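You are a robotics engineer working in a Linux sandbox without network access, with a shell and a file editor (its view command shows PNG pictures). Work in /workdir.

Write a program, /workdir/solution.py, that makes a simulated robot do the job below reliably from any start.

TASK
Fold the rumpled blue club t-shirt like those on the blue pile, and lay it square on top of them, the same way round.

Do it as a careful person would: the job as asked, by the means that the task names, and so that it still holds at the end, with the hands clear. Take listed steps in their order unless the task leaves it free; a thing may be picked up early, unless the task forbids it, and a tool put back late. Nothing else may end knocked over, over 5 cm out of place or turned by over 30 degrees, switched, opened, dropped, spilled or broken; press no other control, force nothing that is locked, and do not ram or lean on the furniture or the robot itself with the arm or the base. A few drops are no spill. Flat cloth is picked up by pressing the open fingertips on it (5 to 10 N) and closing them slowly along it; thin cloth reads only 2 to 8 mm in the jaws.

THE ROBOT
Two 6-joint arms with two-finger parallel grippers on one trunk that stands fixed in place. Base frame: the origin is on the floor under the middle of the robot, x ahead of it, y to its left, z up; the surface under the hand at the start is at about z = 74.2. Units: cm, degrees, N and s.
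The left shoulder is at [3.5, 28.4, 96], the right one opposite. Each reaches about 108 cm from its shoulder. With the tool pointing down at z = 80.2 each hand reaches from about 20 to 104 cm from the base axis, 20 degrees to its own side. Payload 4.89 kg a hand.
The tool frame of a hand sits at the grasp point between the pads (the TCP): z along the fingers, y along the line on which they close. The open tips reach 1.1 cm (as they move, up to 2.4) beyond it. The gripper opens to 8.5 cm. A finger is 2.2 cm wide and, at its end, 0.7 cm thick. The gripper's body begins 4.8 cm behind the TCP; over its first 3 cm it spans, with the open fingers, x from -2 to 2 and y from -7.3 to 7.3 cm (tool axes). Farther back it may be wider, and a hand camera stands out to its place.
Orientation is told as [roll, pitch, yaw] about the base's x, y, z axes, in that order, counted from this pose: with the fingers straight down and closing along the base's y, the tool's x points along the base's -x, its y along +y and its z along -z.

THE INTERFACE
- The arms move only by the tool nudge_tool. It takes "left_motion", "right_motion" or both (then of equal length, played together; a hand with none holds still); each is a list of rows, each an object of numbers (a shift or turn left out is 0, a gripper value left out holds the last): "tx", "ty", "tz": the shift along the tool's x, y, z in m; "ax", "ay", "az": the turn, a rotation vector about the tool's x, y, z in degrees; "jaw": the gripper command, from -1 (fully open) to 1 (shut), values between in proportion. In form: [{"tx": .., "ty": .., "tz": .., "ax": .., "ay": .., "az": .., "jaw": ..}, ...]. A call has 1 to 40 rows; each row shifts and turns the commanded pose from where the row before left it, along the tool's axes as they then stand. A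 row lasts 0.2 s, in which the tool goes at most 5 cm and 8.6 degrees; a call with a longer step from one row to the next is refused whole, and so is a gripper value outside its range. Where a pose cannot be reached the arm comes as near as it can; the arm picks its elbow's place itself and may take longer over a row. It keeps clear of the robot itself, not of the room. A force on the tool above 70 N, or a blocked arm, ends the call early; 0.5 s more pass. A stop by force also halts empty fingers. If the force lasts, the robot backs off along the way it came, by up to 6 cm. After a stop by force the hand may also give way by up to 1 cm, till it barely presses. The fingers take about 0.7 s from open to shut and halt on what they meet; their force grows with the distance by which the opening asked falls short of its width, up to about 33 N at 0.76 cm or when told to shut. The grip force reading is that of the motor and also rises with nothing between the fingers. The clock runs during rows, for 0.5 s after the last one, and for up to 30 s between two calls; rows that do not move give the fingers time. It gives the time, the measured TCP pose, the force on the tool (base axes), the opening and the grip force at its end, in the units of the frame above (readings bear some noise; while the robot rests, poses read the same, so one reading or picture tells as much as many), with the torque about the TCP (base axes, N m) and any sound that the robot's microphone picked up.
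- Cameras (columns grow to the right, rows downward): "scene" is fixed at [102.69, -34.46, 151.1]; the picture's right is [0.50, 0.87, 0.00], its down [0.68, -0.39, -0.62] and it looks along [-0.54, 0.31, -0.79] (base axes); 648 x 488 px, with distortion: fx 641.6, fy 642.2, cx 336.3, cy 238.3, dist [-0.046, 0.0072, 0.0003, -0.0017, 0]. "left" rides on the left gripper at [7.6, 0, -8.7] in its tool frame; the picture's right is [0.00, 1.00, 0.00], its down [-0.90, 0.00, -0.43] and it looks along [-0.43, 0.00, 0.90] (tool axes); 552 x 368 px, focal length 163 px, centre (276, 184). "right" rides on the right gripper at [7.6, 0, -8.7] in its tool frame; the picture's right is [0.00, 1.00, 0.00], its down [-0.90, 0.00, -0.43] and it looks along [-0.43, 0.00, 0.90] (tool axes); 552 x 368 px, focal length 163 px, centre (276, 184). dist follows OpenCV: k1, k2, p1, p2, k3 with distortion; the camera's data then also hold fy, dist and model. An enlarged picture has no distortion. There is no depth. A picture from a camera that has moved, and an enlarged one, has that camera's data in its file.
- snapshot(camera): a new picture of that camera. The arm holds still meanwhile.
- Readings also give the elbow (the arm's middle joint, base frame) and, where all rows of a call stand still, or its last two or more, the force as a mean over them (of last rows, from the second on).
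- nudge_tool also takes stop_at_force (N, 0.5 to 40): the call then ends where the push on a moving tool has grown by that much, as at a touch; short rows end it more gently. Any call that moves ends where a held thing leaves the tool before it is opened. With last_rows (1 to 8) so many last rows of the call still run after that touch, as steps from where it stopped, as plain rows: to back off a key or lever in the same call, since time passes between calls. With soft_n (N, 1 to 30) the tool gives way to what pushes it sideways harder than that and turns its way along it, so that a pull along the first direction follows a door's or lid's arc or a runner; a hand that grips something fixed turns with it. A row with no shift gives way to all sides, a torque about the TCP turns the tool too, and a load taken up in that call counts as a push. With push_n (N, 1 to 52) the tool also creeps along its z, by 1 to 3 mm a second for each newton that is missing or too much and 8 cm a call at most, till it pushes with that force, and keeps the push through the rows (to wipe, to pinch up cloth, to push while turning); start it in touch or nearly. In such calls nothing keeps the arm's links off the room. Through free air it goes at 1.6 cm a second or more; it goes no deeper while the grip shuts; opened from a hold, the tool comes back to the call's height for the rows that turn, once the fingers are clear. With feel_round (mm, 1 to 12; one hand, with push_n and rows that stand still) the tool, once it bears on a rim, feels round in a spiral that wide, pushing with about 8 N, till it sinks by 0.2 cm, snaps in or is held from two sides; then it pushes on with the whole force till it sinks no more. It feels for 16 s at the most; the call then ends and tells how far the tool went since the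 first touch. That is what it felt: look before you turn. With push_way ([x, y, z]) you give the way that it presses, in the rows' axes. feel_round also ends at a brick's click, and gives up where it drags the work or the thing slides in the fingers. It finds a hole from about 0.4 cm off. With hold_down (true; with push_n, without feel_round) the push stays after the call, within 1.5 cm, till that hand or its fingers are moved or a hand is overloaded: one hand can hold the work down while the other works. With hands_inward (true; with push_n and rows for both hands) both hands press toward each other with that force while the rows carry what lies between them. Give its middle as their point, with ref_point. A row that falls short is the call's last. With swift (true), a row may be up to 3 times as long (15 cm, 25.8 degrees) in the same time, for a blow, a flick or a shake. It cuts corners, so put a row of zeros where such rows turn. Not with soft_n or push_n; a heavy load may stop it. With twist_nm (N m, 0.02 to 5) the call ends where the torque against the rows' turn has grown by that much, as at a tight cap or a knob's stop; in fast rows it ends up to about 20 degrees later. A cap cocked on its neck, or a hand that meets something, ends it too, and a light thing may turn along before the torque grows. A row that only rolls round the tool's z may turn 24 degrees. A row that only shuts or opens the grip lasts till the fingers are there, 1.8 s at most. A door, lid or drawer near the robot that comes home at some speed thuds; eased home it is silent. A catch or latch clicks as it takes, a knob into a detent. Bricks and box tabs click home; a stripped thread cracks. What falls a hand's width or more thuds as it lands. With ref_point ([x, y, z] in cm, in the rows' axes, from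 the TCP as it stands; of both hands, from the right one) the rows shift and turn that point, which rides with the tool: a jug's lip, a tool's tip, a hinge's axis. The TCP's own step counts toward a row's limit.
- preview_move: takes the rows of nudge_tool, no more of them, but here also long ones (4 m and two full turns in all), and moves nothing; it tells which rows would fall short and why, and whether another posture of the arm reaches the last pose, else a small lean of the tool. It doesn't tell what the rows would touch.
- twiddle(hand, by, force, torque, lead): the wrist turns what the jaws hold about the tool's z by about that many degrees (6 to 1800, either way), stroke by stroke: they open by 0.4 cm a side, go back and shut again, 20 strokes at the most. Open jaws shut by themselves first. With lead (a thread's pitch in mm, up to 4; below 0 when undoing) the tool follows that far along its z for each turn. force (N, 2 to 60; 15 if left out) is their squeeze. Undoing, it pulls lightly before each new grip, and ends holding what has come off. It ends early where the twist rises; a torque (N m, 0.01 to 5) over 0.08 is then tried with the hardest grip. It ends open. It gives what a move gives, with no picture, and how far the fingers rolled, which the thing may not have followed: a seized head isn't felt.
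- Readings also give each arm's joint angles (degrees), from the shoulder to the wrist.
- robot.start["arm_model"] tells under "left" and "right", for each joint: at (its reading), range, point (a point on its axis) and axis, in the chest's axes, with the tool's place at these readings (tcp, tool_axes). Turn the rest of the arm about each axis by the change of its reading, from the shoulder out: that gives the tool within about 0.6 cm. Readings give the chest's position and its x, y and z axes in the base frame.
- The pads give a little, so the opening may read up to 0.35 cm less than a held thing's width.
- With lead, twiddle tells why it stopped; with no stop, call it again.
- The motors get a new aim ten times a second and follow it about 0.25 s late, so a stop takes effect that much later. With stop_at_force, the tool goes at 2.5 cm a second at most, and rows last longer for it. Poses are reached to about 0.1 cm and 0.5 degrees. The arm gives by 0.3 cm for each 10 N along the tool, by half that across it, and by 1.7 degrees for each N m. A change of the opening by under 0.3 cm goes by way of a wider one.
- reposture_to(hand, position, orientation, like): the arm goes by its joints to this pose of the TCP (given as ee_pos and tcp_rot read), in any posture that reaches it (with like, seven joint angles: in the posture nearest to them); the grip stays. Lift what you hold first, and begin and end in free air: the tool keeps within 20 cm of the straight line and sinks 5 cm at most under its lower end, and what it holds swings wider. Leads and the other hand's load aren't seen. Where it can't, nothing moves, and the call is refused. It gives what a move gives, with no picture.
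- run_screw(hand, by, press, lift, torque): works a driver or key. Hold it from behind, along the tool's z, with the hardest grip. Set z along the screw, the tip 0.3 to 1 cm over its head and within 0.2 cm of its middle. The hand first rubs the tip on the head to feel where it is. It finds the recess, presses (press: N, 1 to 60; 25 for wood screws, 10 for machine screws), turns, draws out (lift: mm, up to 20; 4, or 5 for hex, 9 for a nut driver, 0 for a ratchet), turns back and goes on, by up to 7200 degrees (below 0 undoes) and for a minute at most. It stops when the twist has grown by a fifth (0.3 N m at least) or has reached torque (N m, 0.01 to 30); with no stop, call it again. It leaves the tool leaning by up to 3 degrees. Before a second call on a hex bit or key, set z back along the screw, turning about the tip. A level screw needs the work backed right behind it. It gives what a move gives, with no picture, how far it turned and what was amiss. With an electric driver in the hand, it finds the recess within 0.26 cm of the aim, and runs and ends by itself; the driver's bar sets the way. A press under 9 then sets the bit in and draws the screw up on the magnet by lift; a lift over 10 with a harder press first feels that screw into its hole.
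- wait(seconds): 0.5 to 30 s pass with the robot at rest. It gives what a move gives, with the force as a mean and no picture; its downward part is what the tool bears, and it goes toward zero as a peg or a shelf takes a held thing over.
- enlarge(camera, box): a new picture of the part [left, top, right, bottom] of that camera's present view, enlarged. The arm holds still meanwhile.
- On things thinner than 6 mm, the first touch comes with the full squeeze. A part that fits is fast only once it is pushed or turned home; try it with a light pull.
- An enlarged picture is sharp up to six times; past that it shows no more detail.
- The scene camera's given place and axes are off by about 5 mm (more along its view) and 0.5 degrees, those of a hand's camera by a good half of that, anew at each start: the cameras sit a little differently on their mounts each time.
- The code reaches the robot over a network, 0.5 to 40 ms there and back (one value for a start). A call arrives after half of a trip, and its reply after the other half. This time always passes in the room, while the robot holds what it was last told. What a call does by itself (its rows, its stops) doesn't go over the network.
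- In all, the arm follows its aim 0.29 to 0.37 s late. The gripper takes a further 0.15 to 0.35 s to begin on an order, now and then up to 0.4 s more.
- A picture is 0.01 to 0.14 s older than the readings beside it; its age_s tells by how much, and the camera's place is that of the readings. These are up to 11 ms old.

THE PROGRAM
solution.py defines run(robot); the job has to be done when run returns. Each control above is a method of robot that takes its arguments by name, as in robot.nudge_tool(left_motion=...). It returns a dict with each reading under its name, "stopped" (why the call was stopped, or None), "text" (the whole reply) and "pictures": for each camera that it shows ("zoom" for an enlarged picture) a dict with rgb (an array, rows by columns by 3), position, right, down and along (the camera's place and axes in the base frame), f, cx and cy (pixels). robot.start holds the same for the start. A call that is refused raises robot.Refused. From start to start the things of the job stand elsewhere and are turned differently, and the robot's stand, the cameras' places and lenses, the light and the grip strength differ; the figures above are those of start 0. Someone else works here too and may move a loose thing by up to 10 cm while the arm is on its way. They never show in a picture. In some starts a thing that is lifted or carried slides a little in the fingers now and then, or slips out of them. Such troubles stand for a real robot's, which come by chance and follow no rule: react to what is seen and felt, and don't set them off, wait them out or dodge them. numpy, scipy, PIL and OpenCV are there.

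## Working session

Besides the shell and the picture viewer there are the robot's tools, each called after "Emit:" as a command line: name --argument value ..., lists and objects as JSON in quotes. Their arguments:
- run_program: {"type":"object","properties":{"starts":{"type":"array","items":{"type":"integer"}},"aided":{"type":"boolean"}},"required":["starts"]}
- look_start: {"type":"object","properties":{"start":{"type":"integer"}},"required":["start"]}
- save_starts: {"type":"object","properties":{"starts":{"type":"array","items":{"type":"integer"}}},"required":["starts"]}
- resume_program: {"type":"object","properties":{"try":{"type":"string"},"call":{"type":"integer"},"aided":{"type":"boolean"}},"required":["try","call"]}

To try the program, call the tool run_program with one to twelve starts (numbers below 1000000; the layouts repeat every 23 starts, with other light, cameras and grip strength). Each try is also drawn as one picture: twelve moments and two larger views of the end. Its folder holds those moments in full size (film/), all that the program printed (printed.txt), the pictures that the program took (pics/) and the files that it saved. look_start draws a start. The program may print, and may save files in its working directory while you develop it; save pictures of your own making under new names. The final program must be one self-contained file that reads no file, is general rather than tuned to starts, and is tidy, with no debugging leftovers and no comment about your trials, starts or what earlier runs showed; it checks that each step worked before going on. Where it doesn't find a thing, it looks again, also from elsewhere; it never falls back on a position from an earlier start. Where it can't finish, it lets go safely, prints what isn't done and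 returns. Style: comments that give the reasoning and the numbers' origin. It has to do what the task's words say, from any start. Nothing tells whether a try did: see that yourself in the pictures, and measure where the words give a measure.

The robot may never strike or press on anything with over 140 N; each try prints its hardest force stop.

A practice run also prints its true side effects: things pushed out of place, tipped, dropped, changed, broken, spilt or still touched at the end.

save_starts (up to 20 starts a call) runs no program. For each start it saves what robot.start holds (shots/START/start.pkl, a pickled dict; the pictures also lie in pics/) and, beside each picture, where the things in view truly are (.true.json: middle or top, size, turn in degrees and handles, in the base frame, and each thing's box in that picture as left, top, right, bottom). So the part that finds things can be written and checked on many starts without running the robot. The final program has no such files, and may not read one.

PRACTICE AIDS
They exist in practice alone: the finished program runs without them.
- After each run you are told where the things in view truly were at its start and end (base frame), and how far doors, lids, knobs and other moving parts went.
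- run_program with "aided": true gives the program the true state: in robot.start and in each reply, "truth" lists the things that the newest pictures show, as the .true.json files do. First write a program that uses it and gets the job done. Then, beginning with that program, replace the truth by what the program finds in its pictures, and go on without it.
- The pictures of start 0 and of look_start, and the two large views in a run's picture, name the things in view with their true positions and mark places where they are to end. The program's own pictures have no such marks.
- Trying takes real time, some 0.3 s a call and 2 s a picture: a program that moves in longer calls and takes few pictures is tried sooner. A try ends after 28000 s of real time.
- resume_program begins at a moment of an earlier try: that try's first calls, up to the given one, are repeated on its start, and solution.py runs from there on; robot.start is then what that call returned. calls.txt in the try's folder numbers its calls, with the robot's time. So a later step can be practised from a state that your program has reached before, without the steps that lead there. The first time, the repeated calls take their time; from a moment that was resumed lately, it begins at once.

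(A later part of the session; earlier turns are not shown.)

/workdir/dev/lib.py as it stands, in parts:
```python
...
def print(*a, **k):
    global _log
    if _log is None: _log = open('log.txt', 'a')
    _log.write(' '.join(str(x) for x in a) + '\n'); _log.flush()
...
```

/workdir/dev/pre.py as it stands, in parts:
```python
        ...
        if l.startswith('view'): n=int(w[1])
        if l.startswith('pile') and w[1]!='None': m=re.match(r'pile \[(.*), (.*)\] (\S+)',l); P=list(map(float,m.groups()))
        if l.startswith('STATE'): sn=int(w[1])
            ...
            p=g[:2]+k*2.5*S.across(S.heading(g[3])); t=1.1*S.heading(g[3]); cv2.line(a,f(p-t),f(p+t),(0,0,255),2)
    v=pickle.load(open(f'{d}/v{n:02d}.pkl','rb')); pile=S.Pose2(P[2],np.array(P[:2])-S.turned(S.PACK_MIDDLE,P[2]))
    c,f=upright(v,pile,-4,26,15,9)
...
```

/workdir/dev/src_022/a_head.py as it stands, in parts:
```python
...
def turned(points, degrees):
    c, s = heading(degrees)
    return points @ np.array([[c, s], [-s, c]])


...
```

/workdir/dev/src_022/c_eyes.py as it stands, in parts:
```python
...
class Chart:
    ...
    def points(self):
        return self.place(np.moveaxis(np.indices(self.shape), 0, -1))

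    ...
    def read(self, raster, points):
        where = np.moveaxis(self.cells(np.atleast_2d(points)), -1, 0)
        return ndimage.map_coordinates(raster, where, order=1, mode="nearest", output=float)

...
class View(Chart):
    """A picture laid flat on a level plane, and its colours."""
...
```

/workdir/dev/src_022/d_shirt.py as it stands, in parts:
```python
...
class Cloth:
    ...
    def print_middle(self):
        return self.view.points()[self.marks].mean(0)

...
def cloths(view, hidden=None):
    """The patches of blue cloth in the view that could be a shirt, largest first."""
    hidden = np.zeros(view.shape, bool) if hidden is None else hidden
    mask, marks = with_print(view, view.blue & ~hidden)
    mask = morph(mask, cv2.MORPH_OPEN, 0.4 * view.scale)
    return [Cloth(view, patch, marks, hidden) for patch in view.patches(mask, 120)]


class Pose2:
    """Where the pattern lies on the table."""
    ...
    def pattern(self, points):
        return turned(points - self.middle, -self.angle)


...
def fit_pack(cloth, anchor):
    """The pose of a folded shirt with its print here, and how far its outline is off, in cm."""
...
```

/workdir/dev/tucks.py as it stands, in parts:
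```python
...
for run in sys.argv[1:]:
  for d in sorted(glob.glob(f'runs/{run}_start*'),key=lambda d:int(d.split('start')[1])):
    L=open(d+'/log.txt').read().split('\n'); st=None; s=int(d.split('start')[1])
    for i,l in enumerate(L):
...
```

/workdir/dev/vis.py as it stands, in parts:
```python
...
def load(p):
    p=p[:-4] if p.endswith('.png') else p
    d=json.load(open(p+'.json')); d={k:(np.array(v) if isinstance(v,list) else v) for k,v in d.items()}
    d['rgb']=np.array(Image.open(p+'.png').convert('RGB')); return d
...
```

View /workdir/dev/m.png

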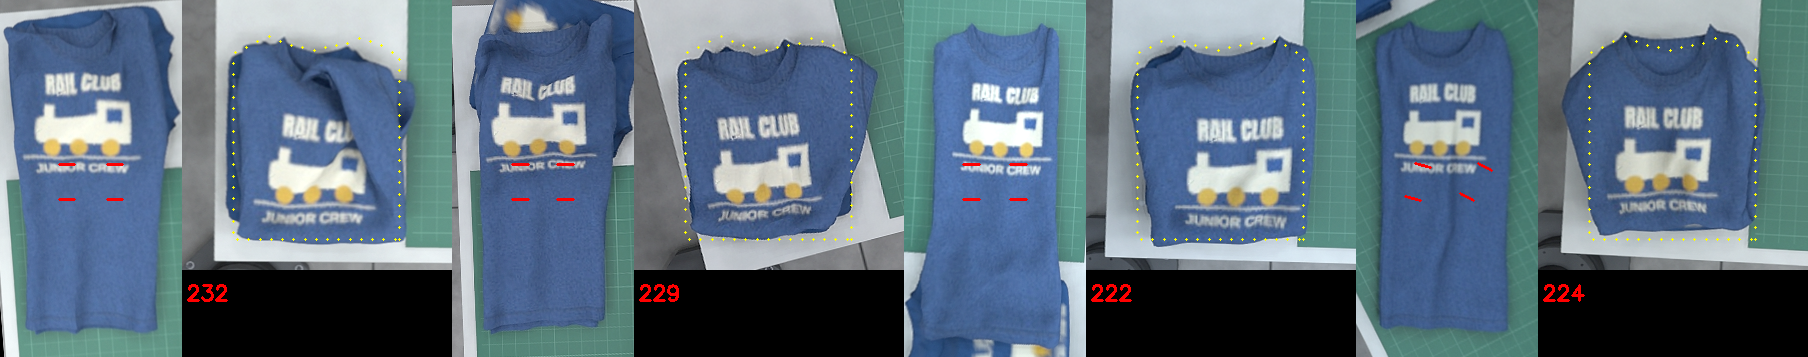

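```bash
cd /workdir; cat dev/off.py; cat > dev/flat.py <<'E'
import sys; sys.path.insert(0,'/workdir/dev')
from off import *
import glob, re
from scipy import ndimage
tiles=[]
for run in sys.argv[1:]:
  for d in sorted(glob.glob(f'runs/{run}_start*'),key=lambda d:int(d.split('start')[1])):
    n=0; sqs=[]; s=d.split('start')[1]
    for l in open(d+'/log.txt'):
        w=l.split()
        if l.startswith('view'): n=int(w[1])
        if l.startswith('pile') and w[1]!='None': m=re.match(r'pile \[(.*), (.*)\] (\S+)',l); P=list(map(float,m.groups()))
        if l.startswith('SQUARE'): sqs.append((n,P,l))
    for n,P,l in sqs:
        v=pickle.load(open(f'{d}/v{n:02d}.pkl','rb')); pile=S.Pose2(P[2],np.array(P[:2])-S.turned(S.PACK_MIDDLE,P[2]))
        view=S.View(v['camera'],v['low'],v['high'],v['z'],6); c=S.cloths(view)[0]
        pose,off=S.fit_pack(c,c.print_middle())
        q=pose.pattern(view.points()); mid=pose.pattern(c.print_middle())
        seams=c.seams(); inner=(c.field<-2.0)&(q[...,0]<16)
        seam=np.sum((seams>0.15)&inner)/36
        pm=q[c.marks]; lo,hi=np.percentile(pm,[1,99],axis=0)
        top=pm[pm[:,0]>hi[0]-2.2]; 
        print(run,s,n,'print',round(c.print_area),'size',(hi-lo).round(1),'top width',np.ptp(np.percentile(top[:,1],[1,99])).round(1),'top area',round(len(top)/36,1),'seam',seam.round(1),'max',(seams*inner).max().round(2),l.strip()[7:])
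        im=np.uint8(np.clip(300*(view.rgb[::-1,::-1,::-1]/255.)**.8,0,255)); im[((seams>0.15)&inner)[::-1,::-1]]=(0,0,255)
        im=cv2.resize(im[25:-25,25:-25],(185,205)); cv2.putText(im,s,(2,14),0,.5,(0,0,255),2); tiles.append(im)
while len(tiles)%10: tiles.append(tiles[0]*0)
cv2.imwrite('/workdir/dev/m.png',np.vstack([np.hstack(tiles[i:i+10]) for i in range(0,len(tiles),10)]))
E
python3 dev/flat.py 020 021 022
```

```text
import sys, os, glob, pickle, re, json, numpy as np, cv2
sys.path.insert(0,'/workdir'); os.chdir('/workdir')
import solution as S
from PIL import Image
S.dev=lambda *a: None
def view(f, **k):
    d=pickle.load(open(f,'rb')); d.update(k); return S.View(d['camera'], d['low'], d['high'], d['z'], d['scale'])
def px(v,p): c=v.cells(np.atleast_2d(p)); return np.int32(np.round(np.c_[v.shape[1]-1-c[:,1], v.shape[0]-1-c[:,0]]))
def img(v): return np.ascontiguousarray(v.rgb[::-1,::-1])
def sheet(ims, cols, out='dev/m.png', W=None):
    if W: ims=[cv2.resize(a,(W,int(a.shape[0]*W/a.shape[1])),interpolation=cv2.INTER_AREA) for a in ims]
    H=max(a.shape[0] for a in ims); W=max(a.shape[1] for a in ims)
    ims=[np.pad(a,((0,H-a.shape[0]+2),(0,W-a.shape[1]+2),(0,0))) for a in ims]
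    while len(ims)%cols: ims.append(ims[0]*0)
    Image.fromarray(np.vstack([np.hstack(ims[i:i+cols]) for i in range(0,len(ims),cols)])).save(out)
def label(im,t,row=0):
    cv2.putText(im,t,(3,13+14*row),0,0.42,(0,0,0),3);cv2.putText(im,t,(3,13+14*row),0,0.42,(255,255,255),1)
def draw_fold(im, v, f):
    E=S.PATTERN.edge; top=(f.beyond(E)>0)==f.flap_on_top
    for q,t in zip(px(v,f.where(E)),top): cv2.circle(im,tuple(q),1,(255,255,0) if t else (255,60,60),-1)
    for p,c in (((S.NECK,0),(255,0,255)),((S.HEM,S.FLANK),(0,255,255)),((S.HEM,-S.FLANK),(0,255,255))): cv2.circle(im,tuple(px(v,f.where(np.array(p,float)))[0]),4,c,1)
020 52 28 print 97 size [11.7 11.7] top width 9.3 top area 19.5 seam 0.3 max 0.19 turn 0.4 shift 0.9 print 1.1 off 0.5 overhang 0.2 area 421.1
020 63 18 print 96 size [12.1 11.5] top width 9.3 top area 19.0 seam 0.0 max 0.08 turn 4.1 shift 0.8 print 1.2 off 0.6 overhang 0.0 area 384.0
020 68 22 print 98 size [12.1 12. ] top width 9.7 top area 18.5 seam 0.0 max 0.58 turn 0.9 shift 0.8 print 0.8 off 0.6 overhang 0.0 area 449.8
020 69 33 print 90 size [11.7 10.7] top width 8.8 top area 19.2 seam 0.1 max 0.21 turn 1.7 shift 0.2 print 0.3 off 0.8 overhang 0.0 area 380.4
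020 70 20 print 85 size [11.7 11. ] top width 9.1 top area 18.3 seam 0.8 max 0.23 turn 7.2 shift 0.7 print 0.8 off 0.6 overhang 3.4 area 418.0
020 71 28 print 96 size [11.8 11.5] top width 9.0 top area 18.1 seam 0.6 max 0.19 turn 0.6 shift 0.9 print 4.8 off 0.3 overhang 0.0 area 440.8
020 72 22 print 90 size [11.9 10.7] top width 9.3 top area 20.7 seam 0.8 max 0.44 turn 0.3 shift 0.3 print 1.2 off 0.9 overhang 0.0 area 387.9
020 74 27 print 91 size [12.2 10.4] top width 8.9 top area 19.0 seam 0.0 max 0.14 turn 3.1 shift 0.3 print 0.7 off 0.5 overhang 0.0 area 420.0
020 83 20 print 88 size [11.9 11.3] top width 8.7 top area 18.2 seam 0.8 max 0.39 turn 2.7 shift 0.7 print 1.7 off 0.6 overhang 0.0 area 397.8
020 101 21 print 91 size [11.7 10.5] top width 9.3 top area 20.8 seam 0.4 max 0.28 turn 1.6 shift 0.2 print 1.3 off 0.6 overhang 0.1 area 407.3
020 105 19 print 97 size [12.  11.1] top width 9.7 top area 20.6 seam 0.3 max 0.3 turn 3.5 shift 1.2 print 1.9 off 0.3 overhang 0.0 area 406.2
021 207 33 print 89 size [11.9 10.3] top width 8.9 top area 19.0 seam 1.6 max 0.29 turn 4.1 shift 0.8 print 1.3 off 0.7 overhang 4.7 area 410.1
021 208 30 print 97 size [12.2 11.4] top width 9.3 top area 20.0 seam 0.6 max 0.28 turn 2.1 shift 0.4 print 0.2 off 0.5 overhang 0.4 area 423.4
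021 209 24 print 84 size [12.  10.3] top width 8.5 top area 17.0 seam 6.7 max 0.52 turn 0.1 shift 0.6 print 1.1 off 0.4 overhang 2.1 area 407.9
021 210 18 print 92 size [12.1 10.6] top width 8.7 top area 18.3 seam 0.0 max 0.17 turn 0.5 shift 0.7 print 0.6 off 0.5 overhang 0.0 area 392.4
021 211 32 print 94 size [11.5 11. ] top width 9.1 top area 19.5 seam 0.1 max 0.18 turn 0.8 shift 0.1 print 0.4 off 0.6 overhang 0.0 area 388.8
021 212 20 print 89 size [11.8 10.7] top width 8.7 top area 18.8 seam 0.8 max 0.56 turn 2.3 shift 1.0 print 2.0 off 0.5 overhang 3.8 area 409.8
021 213 28 print 93 size [12.  10.8] top width 9.3 top area 20.0 seam 0.1 max 0.25 turn 1.4 shift 0.5 print 0.9 off 0.4 overhang 1.9 area 434.1
021 214 19 print 91 size [11.4 11.5] top width 9.0 top area 19.5 seam 0.0 max 0.12 turn 1.0 shift 0.5 print 0.6 off 0.7 overhang 0.0 area 395.6
021 215 18 print 98 size [12. 11.] top width 9.3 top area 20.5 seam 0.0 max 0.13 turn 3.4 shift 0.2 print 1.4 off 0.5 overhang 0.0 area 418.4
021 216 22 print 77 size [11.9  9.5] top width 7.4 top area 15.3 seam 15.1 max 0.7 turn 4.2 shift 0.3 print 0.3 off 0.7 overhang 3.3 area 434.2
021 217 61 print 93 size [11.7 11. ] top width 8.8 top area 18.7 seam 0.2 max 0.18 turn 2.6 shift 0.3 print 0.9 off 0.6 overhang 0.3 area 395.9
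021 218 17 print 80 size [11.4 10.4] top width 8.5 top area 18.4 seam 0.9 max 0.3 turn 1.5 shift 0.7 print 1.6 off 0.5 overhang 0.0 area 397.0
022 219 19 print 95 size [11.9 11. ] top width 9.0 top area 20.0 seam 1.4 max 0.24 turn 1.6 shift 0.3 print 1.1 off 0.4 overhang 2.8 area 435.0
022 220 19 print 98 size [11.8 11.3] top width 9.5 top area 21.5 seam 0.0 max 0.14 turn 0.9 shift 0.1 print 1.0 off 0.4 overhang 0.0 area 395.7
022 221 18 print 87 size [11.7 10.3] top width 8.5 top area 18.4 seam 3.5 max 0.36 turn 0.7 shift 0.8 print 1.3 off 0.3 overhang 0.0 area 408.3
022 222 36 print 95 size [12.2 10.8] top width 9.0 top area 19.9 seam 0.3 max 0.18 turn 1.1 shift 1.0 print 1.5 off 0.5 overhang 4.7 area 407.3
022 222 134 print 96 size [11.9 11.5] top width 9.4 top area 20.2 seam 0.9 max 0.33 turn 2.3 shift 0.8 print 2.2 off 0.5 overhang 0.0 area 402.5
022 223 37 print 86 size [12.1 10.4] top width 8.7 top area 16.7 seam 2.8 max 0.35 turn 0.3 shift 0.9 print 1.2 off 0.5 overhang 0.4 area 390.2
022 224 62 print 85 size [11.5 10.4] top width 8.5 top area 18.6 seam 2.4 max 0.26 turn 2.2 shift 1.0 print 2.4 off 0.5 overhang 3.9 area 421.6
022 225 19 print 96 size [11.8 11.2] top width 9.2 top area 20.0 seam 1.8 max 0.27 turn 0.2 shift 0.6 print 1.5 off 0.4 overhang 0.0 area 387.0
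022 226 18 print 97 size [12.1 11.4] top width 9.5 top area 20.6 seam 0.1 max 0.3 turn 0.8 shift 0.2 print 0.5 off 0.6 overhang 0.0 area 372.6
022 227 20 print 82 size [11.2 10.7] top width 8.9 top area 18.7 seam 0.6 max 0.46 turn 4.8 shift 1.1 print 0.4 off 0.5 overhang 0.6 area 389.6
022 228 18 print 89 size [11.9 10.5] top width 8.8 top area 18.4 seam 0.0 max 0.14 turn 3.0 shift 0.2 print 0.3 off 0.4 overhang 0.3 area 437.2
022 229 22 print 84 size [11.7 10.5] top width 8.7 top area 16.4 seam 3.5 max 0.29 turn 4.9 shift 0.6 print 2.4 off 0.7 overhang 7.5 area 422.5
022 229 41 print 86 size [11.3 10.6] top width 8.9 top area 19.0 seam 0.0 max 0.16 turn 1.4 shift 0.2 print 1.4 off 0.8 overhang 1.5 area 397.1
022 232 30 print 80 size [11.6  9.6] top width 7.3 top area 15.6 seam 12.9 max 0.83 turn 5.1 shift 1.0 print 0.3 off 0.7 overhang 5.1 area 446.4
022 232 46 print 86 size [11.7 11.1] top width 7.5 top area 15.1 seam 5.5 max 0.72 turn 0.1 shift 0.3 print 0.5 off 0.5 overhang 0.0 area 411.7
```

View /workdir/dev/m.png

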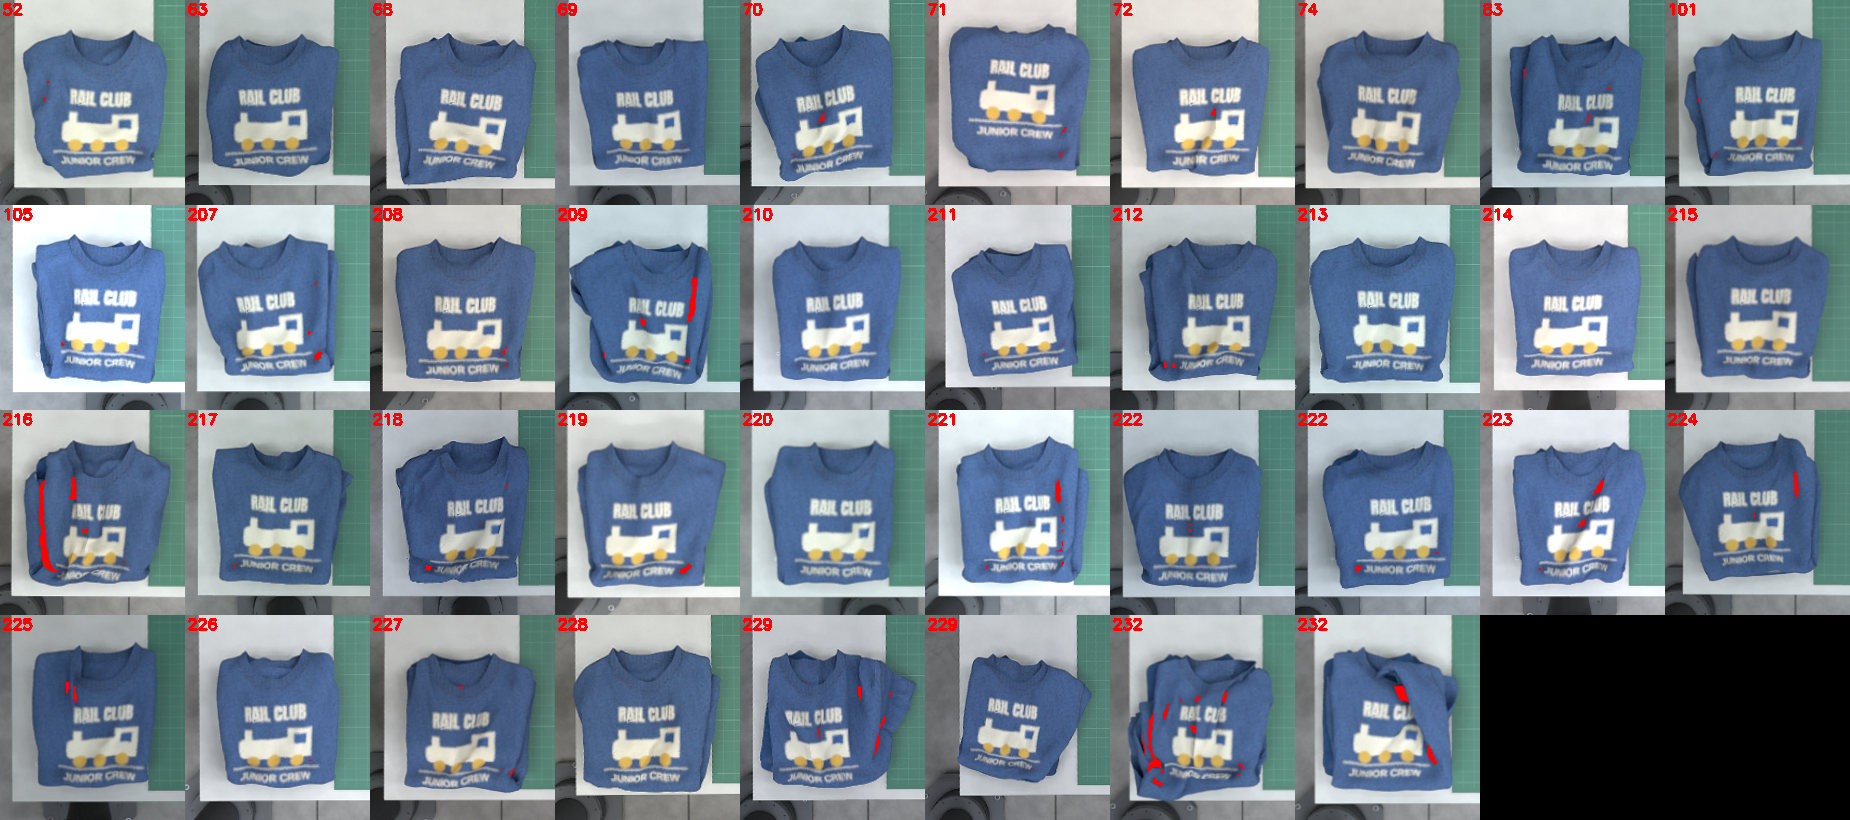

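```bash
cd /workdir; for d in runs/02[012]_start*; do if grep -q "STEP draw" $d/log.txt; then echo "== $d"; grep -E "^(STEP (draw|stack)|SQUARE|  option draw)" $d/log.txt | cut -c1-170; fi; done; python3 dev/pre.py 021 209 211 213 216; cp dev/m.png dev/m1.png; python3 dev/pre.py 020 52 68 71 70; python3 -c "
import cv2,numpy as np
cv2.imwrite('/workdir/dev/m.png',np.vstack([cv2.imread('/workdir/dev/m1.png'),cv2.imread('/workdir/dev/m.png')]))"
```

```text
== runs/020_start52
  option draw [[24.0, -2.6], [11.7, -4.6]] -17 3.6
STEP draw left [23.7, -3.3, 74.8, -110.9, -10.7, -28.0] right [12.0, -4.6, 74.3, 9.1, 4.9, 0.8]
STEP stack left [22.6, -3.0, 74.5, -214.8, 12.3, -8.6] right [13.0, -4.3, 74.7, 10.2, 24.6, 4.4]
SQUARE turn 0.4 shift 0.9 print 1.1 off 0.5 overhang 0.2 area 421.1
== runs/020_start68
  option draw [[18.6, -2.0], [7.0, -6.3]] -17 2.9
STEP draw left [18.7, -2.6, 74.6, -84.6, 1.9, -19.9] right [7.4, -6.2, 74.4, 20.4, 9.4, 3.5]
STEP stack left [17.0, -3.7, 74.6, -87.2, 1.0, -20.0] right [8.3, -5.9, 74.5, 17.8, 14.3, 4.6]
SQUARE turn 0.9 shift 0.8 print 0.8 off 0.6 overhang 0.0 area 449.8
== runs/020_start71
  option draw [[19.7, -5.7], [7.3, -5.8]] 8 5.1
STEP draw left [19.8, -6.4, 74.7, 105.1, 6.5, -24.1] right [7.8, -5.8, 74.5, 0.1, 15.0, 0.0]
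STEP stack left [8.4, -17.7, 74.9, -63.4, 17.9, -35.8] right [16.9, -17.6, 74.7, -3.4, -25.0, 1.5]
SQUARE turn 0.6 shift 0.9 print 4.8 off 0.3 overhang 0.0 area 440.8
== runs/021_start209
  option draw [[17.7, -3.7], [5.4, -5.7]] -20 3.5
STEP draw left [17.9, -4.2, 74.6, -65.6, 8.2, -18.2] right [6.0, -5.6, 74.5, 9.4, 14.8, 2.4]
STEP stack left [13.5, -2.3, 74.6, -115.8, -8.7, -18.0] right [7.0, -2.4, 74.7, -10.8, 24.6, -4.7]
SQUARE turn 0.1 shift 0.6 print 1.1 off 0.4 overhang 2.1 area 407.9
== runs/021_start211
  option draw [[18.4, -4.5], [6.0, -4.2]] 11 5.1
STEP draw left [18.6, -5.1, 74.7, 103.9, 6.0, -24.3] right [6.5, -4.2, 74.4, -1.1, 10.0, -0.2]
STEP stack left [8.4, -8.5, 74.8, -20.0, 32.9, -12.0] right [15.0, -8.9, 74.8, -5.0, -29.9, 2.6]
SQUARE turn 0.8 shift 0.1 print 0.4 off 0.6 overhang 0.0 area 388.8
== runs/021_start213
  option draw [[24.3, -4.0], [12.7, -8.5]] -20 2.9
STEP draw left [24.3, -4.6, 74.6, -83.9, 2.1, -19.9] right [13.1, -8.3, 74.4, 21.1, 9.3, 3.6]
STEP stack left [19.9, -3.3, 74.6, -117.5, -9.2, -17.7] right [12.5, -5.2, 74.5, 17.5, 14.3, 4.5]
SQUARE turn 1.4 shift 0.5 print 0.9 off 0.4 overhang 1.9 area 434.1
== runs/022_start222
STEP stack left [15.8, -15.9, 74.8, -52.3, 21.4, -27.7] right [20.5, -22.0, 74.2, 127.7, -0.0, 0.0]
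SQUARE turn 1.1 shift 1.0 print 1.5 off 0.5 overhang 4.7 area 407.3
  option draw [[19.4, -4.8], [7.0, -5.3]] -11 1.1
STEP draw left [19.0, -4.9, 74.4, -162.6, -9.5, -3.0] right [7.4, -5.3, 74.4, 2.4, 10.0, 0.4]
STEP stack left [16.7, -10.8, 74.5, -177.0, -15.0, -0.8] right [10.0, -11.2, 74.6, 3.0, 20.0, 1.1]
SQUARE turn 2.3 shift 0.8 print 2.2 off 0.5 overhang 0.0 area 402.5
== runs/022_start229
  option draw [[15.9, -1.4], [3.6, -1.8]] 14 3.5
STEP draw left [15.8, -2.0, 74.6, -102.9, -4.5, -19.5] right [3.7, -1.6, 74.3, 47.1, 3.4, 3.7]
STEP stack left [4.8, -4.0, 74.7, 2.3, 25.0, 1.0] right [11.9, -3.7, 74.8, 2.3, -30.0, -1.2]
SQUARE turn 4.9 shift 0.6 print 2.4 off 0.7 overhang 7.5 area 422.5
  option draw [[18.0, -3.4], [5.6, -3.5]] 17 4.4
STEP draw left [17.8, -4.0, 74.8, 75.5, -7.5, -29.0] right [6.0, -3.5, 74.4, 0.5, 10.0, 0.1]
STEP stack left [7.4, -1.9, 74.7, -1.7, 25.0, -0.7] right [13.8, -2.1, 74.8, -1.7, -35.0, 1.0]
SQUARE turn 1.4 shift 0.2 print 1.4 off 0.8 overhang 1.5 area 397.1
== runs/022_start232
  option draw [[16.9, -3.2], [4.7, -5.0]] -20 2.9
STEP draw left [16.9, -3.8, 74.6, -96.4, -2.2, -19.9] right [5.1, -5.0, 74.4, 8.6, 9.9, 1.5]
STEP stack left [12.1, -1.2, 74.6, -127.8, -12.3, -15.8] right [5.2, -1.7, 74.5, 7.2, 14.9, 1.9]
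SQUARE turn 5.1 shift 1.0 print 0.3 off 0.7 overhang 5.1 area 446.4
  option draw [[18.9, -5.1], [6.5, -5.3]] 20 5.0
STEP draw left [19.1, -5.8, 74.7, 105.9, 6.8, -24.0] right [7.1, -5.3, 74.5, 0.9, 15.0, 0.2]
STEP stack left [8.5, -0.6, 74.7, -4.4, 24.9, -1.9] right [15.4, -1.1, 74.8, -4.4, -34.9, 2.7]
SQUARE turn 0.1 shift 0.3 print 0.5 off 0.5 overhang 0.0 area 411.7
```

View /workdir/dev/m.png

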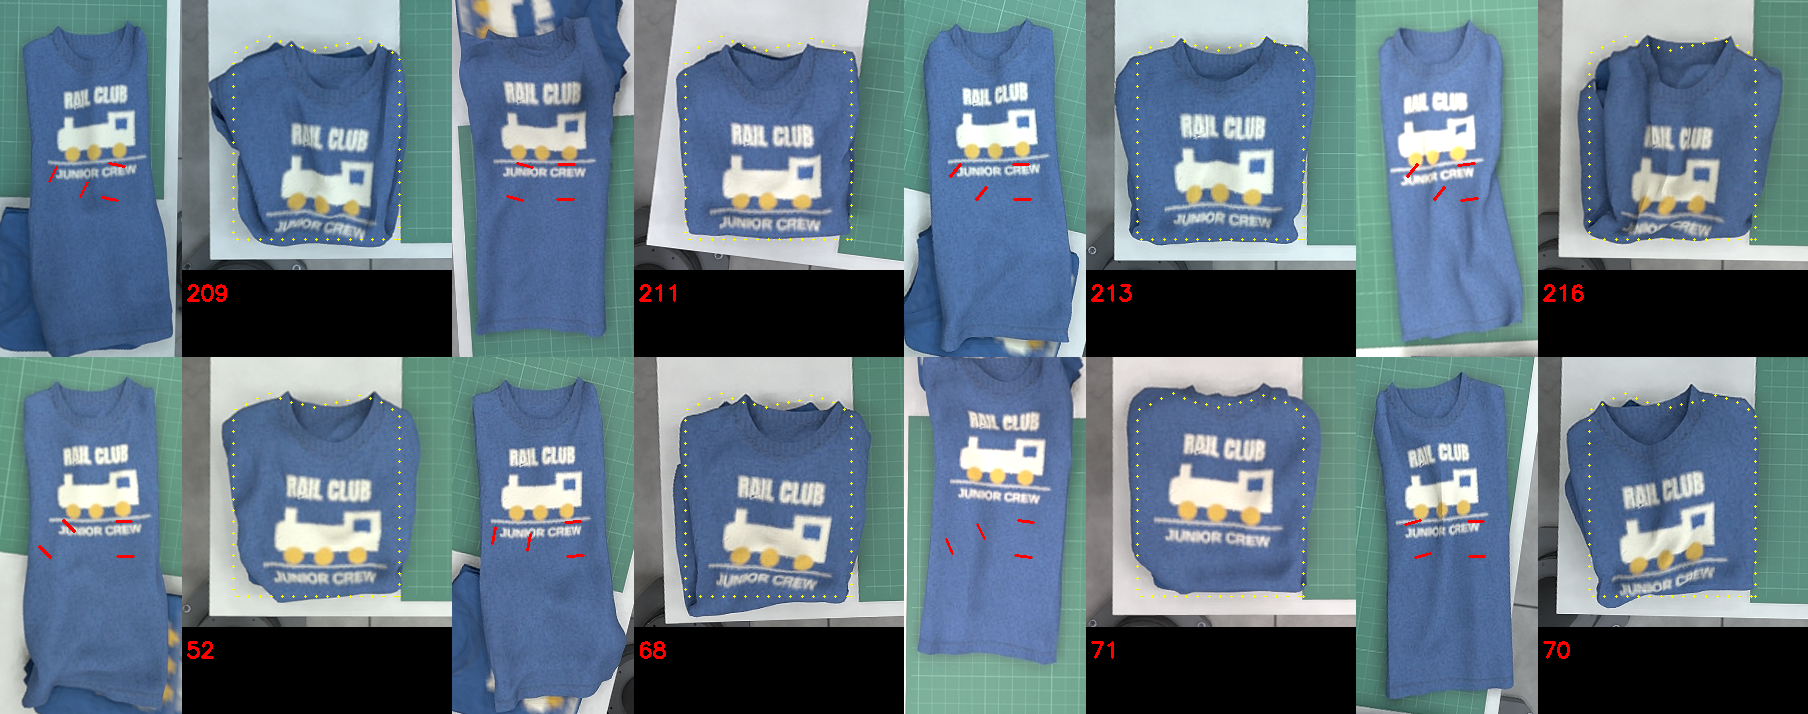

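```bash
cd /workdir; ls runs/022_start221/film; for d in runs/02[012]_start*; do python3 - $d <<'E'
import sys,re,glob
d=sys.argv[1]; L=open(d+'/log.txt').read().split('\n')
for i,l in enumerate(L):
    if l.startswith('STEP stack'):
        ts=[float(re.match(r'\s+\[\s*([\d.]+)',m).group(1)) for m in L[i+1:i+9] if re.match(r'\s+\[',m)]
        fs=sorted(glob.glob(d+'/film/*.png'))
        print(d,ts[3:6],[f.split('/')[-1] for f in fs[-3:]], end=' ')
print()
E
done | head -40
```

```text
00_0s.png
01_12s.png
02_39s.png
03_51s.png
04_67s.png
05_80s.png
06_126s.png
07_142s.png
08_159s.png
09_181s.png
10_218s.png
11_242s.png
runs/020_start101 [250.9, 256.3, 259.5] ['09_206s.png', '10_234s.png', '11_269s.png'] 
runs/020_start105 [240.9, 247.2, 250.4] ['09_199s.png', '10_225s.png', '11_260s.png'] 
runs/020_start52 [423.5, 429.2, 432.4] ['09_306s.png', '10_384s.png', '11_442s.png'] 
runs/020_start63 [218.5, 223.4, 226.6] ['09_179s.png', '10_219s.png', '11_237s.png'] 
runs/020_start68 [315.1, 321.2, 324.5] ['09_239s.png', '10_287s.png', '11_335s.png'] 
runs/020_start69 [503.9, 509.5, 513.8] ['09_370s.png', '10_439s.png', '11_523s.png'] 
runs/020_start70 [245.5, 250.8, 254.2] ['09_204s.png', '10_227s.png', '11_264s.png'] 
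runs/020_start71 [406.2, 413.3, 416.6] ['09_389s.png', '10_465s.png', '11_559s.png'] 
runs/020_start72 [277.4, 281.6, 285.8] ['09_215s.png', '10_260s.png', '11_297s.png'] 

runs/020_start74 [337.5, 341.9, 345.1] ['09_261s.png', '10_311s.png', '11_355s.png'] 
runs/020_start83 [239.4, 244.9, 248.2] ['09_206s.png', '10_232s.png', '11_259s.png'] 
runs/021_start207 [468.6, 474.1, 477.4] ['09_338s.png', '10_406s.png', '11_487s.png'] 
runs/021_start208 [424.6, 430.1, 433.3] ['09_300s.png', '10_375s.png', '11_444s.png'] 
runs/021_start209 [357.2, 363.1, 366.4] ['09_272s.png', '10_329s.png', '11_376s.png'] 
runs/021_start210 [211.6, 215.9, 219.3] ['09_176s.png', '10_200s.png', '11_230s.png'] 
runs/021_start211 [498.1, 503.8, 507.1] ['09_371s.png', '10_437s.png', '11_517s.png'] 
runs/021_start212 [241.1, 246.6, 249.8] ['09_195s.png', '10_223s.png', '11_260s.png'] 
runs/021_start213 [419.9, 425.8, 429.3] ['09_303s.png', '10_380s.png', '11_440s.png'] 
runs/021_start214 [236.9, 242.9, 246.2] ['09_197s.png', '10_220s.png', '11_256s.png'] 
runs/021_start215 [198.3, 202.1, 205.4] ['09_162s.png', '10_197s.png', '11_215s.png'] 
runs/021_start216 [286.0, 292.7, 295.9] ['09_224s.png', '10_264s.png', '11_307s.png'] 
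runs/021_start217 [961.3, 966.6, 970.0] ['09_699s.png', '10_914s.png', '11_980s.png'] 
runs/021_start218 [210.2, 215.7, 219.2] ['09_167s.png', '10_209s.png', '11_229s.png'] 
runs/022_start219 [268.7, 274.0, 277.4] ['09_216s.png', '10_263s.png', '11_287s.png'] 
runs/022_start220 [274.6, 280.0, 283.4] ['09_230s.png', '10_274s.png', '11_293s.png'] 
runs/022_start221 [224.6, 229.3, 232.6] ['09_181s.png', '10_218s.png', '11_242s.png'] 
runs/022_start222 [548.9, 553.8, 557.2] ['09_1546s.png', '10_1908s.png', '11_2332s.png'] runs/022_start222 [2312.6, 2318.5, 2321.9] ['09_1546s.png', '10_1908s.png', '11_2332s.png'] 
runs/022_start223 [575.8, 583.0, 586.3] ['09_414s.png', '10_487s.png', '11_600s.png'] 
runs/022_start224 [1030.8, 1036.3, 1039.8] ['09_715s.png', '10_982s.png', '11_1049s.png'] 
runs/022_start225 [256.6, 262.8, 266.0] ['09_212s.png', '10_256s.png', '11_276s.png'] 
runs/022_start226 [212.0, 216.7, 220.1] ['09_176s.png', '10_211s.png', '11_230s.png'] 
runs/022_start227 [274.7, 279.5, 282.8] ['09_221s.png', '10_274s.png', '11_292s.png'] 
runs/022_start228 [249.0, 253.6, 256.9] ['09_201s.png', '10_239s.png', '11_266s.png'] 
runs/022_start229 [328.0, 334.3, 337.5] ['09_412s.png', '10_517s.png', '11_631s.png'] runs/022_start229 [611.6, 618.3, 621.5] ['09_412s.png', '10_517s.png', '11_631s.png'] 
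runs/022_start232 [485.7, 491.6, 494.9] ['09_514s.png', '10_648s.png', '11_784s.png'] runs/022_start232 [762.9, 769.7, 773.0] ['09_514s.png', '10_648s.png', '11_784s.png'] 
```

```bash
cd /workdir; for d in runs/0*_start*; do [ -f $d/log.txt ] && grep -q "STEP unstack" $d/log.txt && { echo "== $d"; grep -A14 "STEP unstack" $d/log.txt | grep -vE "^view" | cut -c1-200; }; done
```

```text
== runs/018_start45
STEP unstack
STEP corner right [4.2, 13.3, 78.2, -90.0, 0.0, -0.0]
   [ 514.6 real  2534] n=12    | l [1.1, 97.1, 108.1, 0.4, -0.4, 0.4] err 0.2 F [0.5, 0.3, -0.1] w3.75 g0.0 | r [4.1, 13.3, 88.2, -90.1, -0.4, -0.1] err 0.1 F [0.2, -0.5, 1.0] w3.77 g0.0
   [ 516.0 real  2538] n=4    | r [4.3, 13.2, 78.8, -90.0, -0.0, 0.1] err 0.1 F [-0.1, -0.1, -0.2] w3.77 g0.1
   [ 519.8 real  2571] n=7 {'push_n': 8.0}   | r [4.5, 13.3, 78.5, -89.6, 0.8, -0.2] err 0.4 F [3.9, 1.0, 9.8] w0.52 g32.6
   [ 520.8 real  2581] n=2    | r [4.0, 13.2, 79.8, -90.2, -0.5, 0.1] err 0.4 F [0.4, -0.6, -0.6] w0.52 g32.5
   [ 529.5 real  2638] n=40    | r [6.1, -3.0, 75.5, -90.1, -3.2, -9.6] err 0.1 F [-1.6, -1.4, 2.7] w0.52 g33.0
   [ 531.7 real  2649] n=4    | r [5.8, -1.5, 83.6, -90.2, -3.1, -9.5] err 0.2 F [0.5, -0.6, 0.4] w3.49 g0.2
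   [ 534.9 real  2650] n=13    | l [1.1, 97.1, 108.0, -0.1, -0.1, -0.1] err 0.0 F [0.3, -0.2, -0.7] w3.75 g0.0 | r [17.2, -27.7, 105.6, -0.1, -4.1, 0.1] err 0.2 F [-0.8, -0.3, -0.7] w3.49 g0.1
   [ 537.4 real  2652] n=8    | l [1.1, 97.1, 108.0, -0.1, -0.1, -0.1] err 0.0 F [-0.1, -0.1, 0.7] w3.75 g0.1 | r [1.0, -14.8, 108.0, -0.0, 0.0, -0.3] err 0.1 F [-0.4, 0.3, 0.6] w3.49 g0.1
== runs/020_start71
STEP unstack
STEP corner right [4.4, 16.8, 78.2, -90.0, 0.0, -0.0]
   [ 430.1 real  2537] n=12    | l [-3.3, 92.5, 108.0, 0.2, -0.4, 0.1] err 0.1 F [0.2, 0.8, 0.6] w3.8 g0.1 | r [4.4, 16.8, 88.2, -89.8, 0.2, -0.2] err 0.0 F [-0.7, 0.4, -0.4] w3.84 g0.1
   [ 431.5 real  2543] n=4    | r [4.5, 16.9, 79.0, -89.7, 0.2, 0.4] err 0.2 F [0.9, 0.3, 8.3] w3.9 g1.3
   [ 439.3 real  2616] n=7 {'push_n': 8.0}   | r [4.4, 16.9, 79.1, -90.0, 0.2, 0.3] err 0.3 F [1.0, 0.1, 9.1] w0.46 g10.1
   [ 440.3 real  2627] n=2    | r [4.3, 16.8, 79.9, -90.0, -0.4, -0.1] err 0.3 F [0.4, -0.0, 0.7] w0.45 g8.8
   [ 450.4 real  2689] n=43    | r [6.1, -2.9, 75.4, -89.9, -2.4, -10.0] err 0.1 F [-0.2, 0.2, 0.4] w0.4 g9.1
   [ 452.4 real  2698] n=4    | r [5.9, -1.5, 83.4, -89.9, -2.2, -9.4] err 0.1 F [0.1, -0.6, 0.1] w3.51 g0.0
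   [ 455.6 real  2699] n=13    | l [-3.4, 92.5, 108.1, 0.2, 0.1, 0.0] err 0.1 F [0.3, 0.1, -0.1] w3.8 g0.1 | r [20.0, 10.6, 103.3, -0.1, -3.9, -0.2] err 0.2 F [0.6, -0.0, 0.0] w3.51 g0.1
pile [12.7, 10.5] 1.6 0.4
   [ 458.8 real  2701] n=8    | l [-3.4, 92.4, 108.0, -0.3, 0.2, -0.0] err 0.1 F [0.3, -0.7, 0.1] w3.8 g0.1 | r [17.3, -27.6, 106.0, 0.2, -4.3, -0.2] err 0.2 F [-0.7, -0.8, 0.4] w3.51 g0.0
STATE 31 A375 P0
STATE 31 A375 P0
== runs/022_start222
STEP unstack
STEP corner left [20.9, 15.8, 78.2, -45.0, 0.0, -0.0]
   [ 567.9 real  3109] n=8    | l [20.9, 16.0, 88.1, -45.0, 0.2, -0.1] err 0.2 F [0.1, 0.2, -0.5] w3.8 g0.0 | r [-49.9, -20.1, 108.0, -45.1, 0.1, -0.4] err 0.2 F [0.9, -0.5, -0.9] w3.79 g0.1
   [ 569.3 real  3113] n=4    | l [21.1, 15.6, 78.8, -44.9, 0.2, -0.1] err 0.3 F [-0.3, -0.4, 0.4] w3.8 g0.0
   [ 577.4 real  3180] n=7 {'push_n': 8.0}   | l [20.8, 15.7, 78.5, -44.6, -0.3, -0.0] err 0.3 F [0.6, -1.2, 8.2] w0.4 g6.9
   [ 578.4 real  3189] n=2    | l [20.9, 15.9, 79.8, -45.1, 0.1, 0.3] err 0.4 F [-0.1, -0.6, 0.1] w0.34 g6.7
   [ 587.4 real  3243] n=37    | l [52.8, 5.7, 75.5, -45.4, 4.1, -9.5] err 0.4 F [-0.8, -0.4, 0.5] w0.34 g5.6
   [ 590.3 real  3250] n=4    | l [54.0, 6.5, 83.5, -45.4, 4.1, -9.5] err 0.1 F [0.4, 0.4, 0.5] w3.57 g0.1
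   [ 593.6 real  3252] n=13    | l [19.0, 10.3, 103.5, 0.1, -3.9, -0.0] err 0.4 F [0.1, 0.6, -0.5] w3.57 g0.1 | r [-50.1, -20.1, 107.9, -45.1, 0.1, 0.4] err 0.1 F [0.1, 0.1, 0.0] w3.79 g0.2
pile [12.5, 10.0] 1.1 0.3
   [ 596.0 real  3253] n=8    | l [30.6, 9.4, 131.3, -0.1, 1.7, -15.6] err 0.4 F [0.2, -1.2, -0.8] w3.57 g0.0 | r [-50.1, -20.1, 108.0, -44.6, -0.3, -0.0] err 0.0 F [-0.8, 0.4, -0.4] w3.79 g0.2
STATE 39 A570 P76 U2.08 x10.6 p16.1 b-78 
STATE 39 A570 P76
== runs/022_start229
STEP unstack
STEP corner right [5.9, 2.8, 78.2, 45.0, 0.0, 0.0]
   [ 348.1 real  2151] n=8    | l [0.8, 97.1, 108.0, -0.0, 0.2, -0.4] err 0.1 F [-0.2, 0.1, -0.2] w3.76 g0.0 | r [5.8, 3.0, 88.1, 45.1, 0.1, 0.2] err 0.3 F [0.7, -0.4, 0.3] w3.86 g0.0
   [ 349.5 real  2169] n=4    | r [5.9, 2.6, 78.9, 44.7, -0.1, -0.4] err 0.2 F [-0.0, 0.4, 0.6] w3.8 g0.1
   [ 361.7 real  2354] n=7 {'push_n': 8.0}   | r [5.8, 2.8, 76.6, 45.2, -0.2, 0.1] err 2.2 F [-1.7, -1.6, 6.8] w0.22 g14.6
MISHAP fell short
   [ 363.8 real  2376] n=4    | r [5.7, 2.7, 84.3, 45.1, -0.1, 0.1] err 0.4 F [-0.3, 0.4, 0.2] w3.51 g0.1
   [ 366.1 real  2378] n=8    | l [1.0, 97.2, 108.0, -0.0, -0.1, 0.3] err 0.1 F [-0.8, 0.1, -0.2] w3.76 g0.1 | r [20.1, 10.2, 103.4, 0.2, -4.0, -0.1] err 0.1 F [0.5, -0.1, 0.2] w3.51 g0.1
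pile [13.1, 12.3] -12.5 0.7
   [ 367.6 real  2379] n=4    | l [0.9, 97.2, 108.1, -0.0, -0.1, 0.3] err 0.1 F [-0.2, -0.6, -0.3] w3.76 g0.1 | r [20.0, 10.2, 98.7, -0.2, -4.0, 0.4] err 0.1 F [0.3, 0.4, 0.2] w3.51 g0.1
   [ 370.9 real  2382] n=12    | l [0.9, 97.0, 108.0, -0.0, 0.2, -0.3] err 0.2 F [0.1, -0.1, 0.1] w3.76 g0.0 | r [28.0, -20.8, 131.6, -0.1, 1.7, -0.1] err 0.1 F [-0.3, 1.3, -0.5] w3.51 g0.1
   [ 374.0 real  2384] n=12    | l [0.8, 97.1, 108.0, 0.0, -0.3, -0.1] err 0.1 F [0.6, 0.1, -0.5] w3.76 g0.0 | r [19.7, 10.3, 104.8, 0.1, -4.2, -0.1] err 0.3 F [0.8, -0.6, -0.3] w3.51 g0.2
--
STEP unstack
STEP corner right [21.2, 6.0, 78.5, -75.0, 3.9, -14.5]
   [ 377.2 real  2386] n=12    | l [1.0, 97.1, 108.1, 0.0, 0.3, 0.1] err 0.2 F [-0.4, 0.9, 0.6] w3.76 g0.0 | r [21.4, 6.0, 88.4, -74.8, 4.3, -14.2] err 0.3 F [-0.1, -0.1, -0.8] w3.83 g0.1
   [ 378.6 real  2392] n=4    | r [21.1, 5.9, 79.1, -75.1, 3.6, -14.5] err 0.0 F [-0.2, -0.6, 0.3] w3.83 g0.1
   [ 386.3 real  2516] n=7 {'push_n': 8.0}   | r [21.2, 5.7, 78.8, -75.0, 3.8, -14.6] err 0.4 F [-0.3, -1.5, 7.8] w0.37 g12.5
   [ 387.3 real  2527] n=2    | r [21.1, 6.0, 80.1, -74.9, 3.8, -14.5] err 0.4 F [-0.9, 0.4, 0.4] w0.33 g10.1
   [ 395.9 real  2597] n=40    | r [5.9, -2.8, 75.4, -74.8, 5.6, -8.6] err 0.2 F [0.1, -0.6, 2.0] w0.33 g10.0
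   [ 397.8 real  2612] n=4    | r [5.7, -1.7, 83.4, -74.9, 5.3, -8.4] err 0.3 F [0.4, -1.2, -0.2] w3.53 g0.0
   [ 401.0 real  2616] n=13    | l [0.9, 97.2, 108.0, 0.0, -0.3, -0.1] err 0.1 F [0.3, 0.1, 0.5] w3.76 g0.0 | r [20.2, 10.4, 103.3, 0.0, -4.3, -0.1] err 0.3 F [0.5, 0.7, 1.0] w3.53 g0.0
pile [13.5, 12.7] -13.5 0.3
   [ 402.5 real  2617] n=4    | l [0.9, 97.1, 108.0, 0.0, 0.3, 0.2] err 0.1 F [-0.5, 0.5, -0.3] w3.76 g0.1 | r [20.3, 12.6, 103.3, -0.2, -4.3, -0.1] err 0.1 F [-0.6, -0.0, -0.3] w3.53 g0.1
pile [13.5, 12.7] -13.5 0.3
   [ 405.7 real  2619] n=12    | l [0.9, 97.2, 107.9, 0.0, -0.3, -0.2] err 0.1 F [-0.2, 0.2, -0.8] w3.76 g0.0 | r [17.0, -27.7, 105.5, -0.1, -3.7, 0.4] err 0.3 F [-0.6, -0.7, 0.2] w3.53 g0.0
== runs/022_start232
STEP unstack
STEP corner right [20.5, 18.8, 78.3, -0.0, 5.0, 0.0]
   [ 504.7 real  3078] n=4    | l [-3.6, 92.7, 108.0, 0.0, 0.0, 0.0] err 0.1 F [-0.2, -0.2, 0.3] w3.8 g0.0 | r [20.3, 18.9, 88.4, 0.3, 5.0, -0.2] err 0.3 F [1.1, 0.0, -0.7] w3.81 g0.0
   [ 506.2 real  3083] n=4    | r [20.7, 18.8, 78.8, -0.1, 5.1, 0.3] err 0.2 F [-0.2, 0.4, 0.0] w3.81 g0.1
   [ 514.1 real  3141] n=7 {'push_n': 8.0}   | r [20.6, 18.7, 78.6, -0.0, 5.1, -0.2] err 0.4 F [-0.6, -1.9, 5.8] w0.46 g9.9
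   [ 515.1 real  3150] n=2    | r [20.4, 18.8, 79.8, 0.0, 4.7, 0.2] err 0.5 F [0.1, -0.2, 0.1] w0.39 g9.4
   [ 525.1 real  3214] n=43    | r [6.1, -2.9, 75.7, -0.1, 9.6, 2.6] err 0.3 F [0.8, 0.3, 0.7] w0.43 g9.5
   [ 527.2 real  3226] n=4    | r [5.7, -1.6, 83.8, -0.1, 9.7, 2.6] err 0.2 F [-0.7, -0.5, -0.3] w3.52 g0.0
   [ 529.6 real  3229] n=9    | l [-3.6, 92.6, 108.0, 0.0, 0.0, 0.0] err 0.1 F [0.5, -0.1, 0.1] w3.8 g0.1 | r [20.0, 11.6, 103.1, -0.1, -3.9, 0.1] err 0.3 F [0.3, 1.5, 0.0] w3.52 g0.0
pile [13.5, 11.8] 0.7 0.4
   [ 532.8 real  3232] n=12    | l [-3.6, 92.6, 108.0, 0.0, 0.0, -0.1] err 0.1 F [0.0, -0.2, 0.9] w3.8 g0.0 | r [17.4, -27.8, 105.8, -0.1, -3.9, 0.3] err 0.3 F [1.0, 0.1, -0.2] w3.52 g0.1
STATE 33 A525 P36 U1.42 x4.8 p-0.1 b-15 
STATE 33 A525 P36 U1.42 x4.8 p-0.1 b-15 
```

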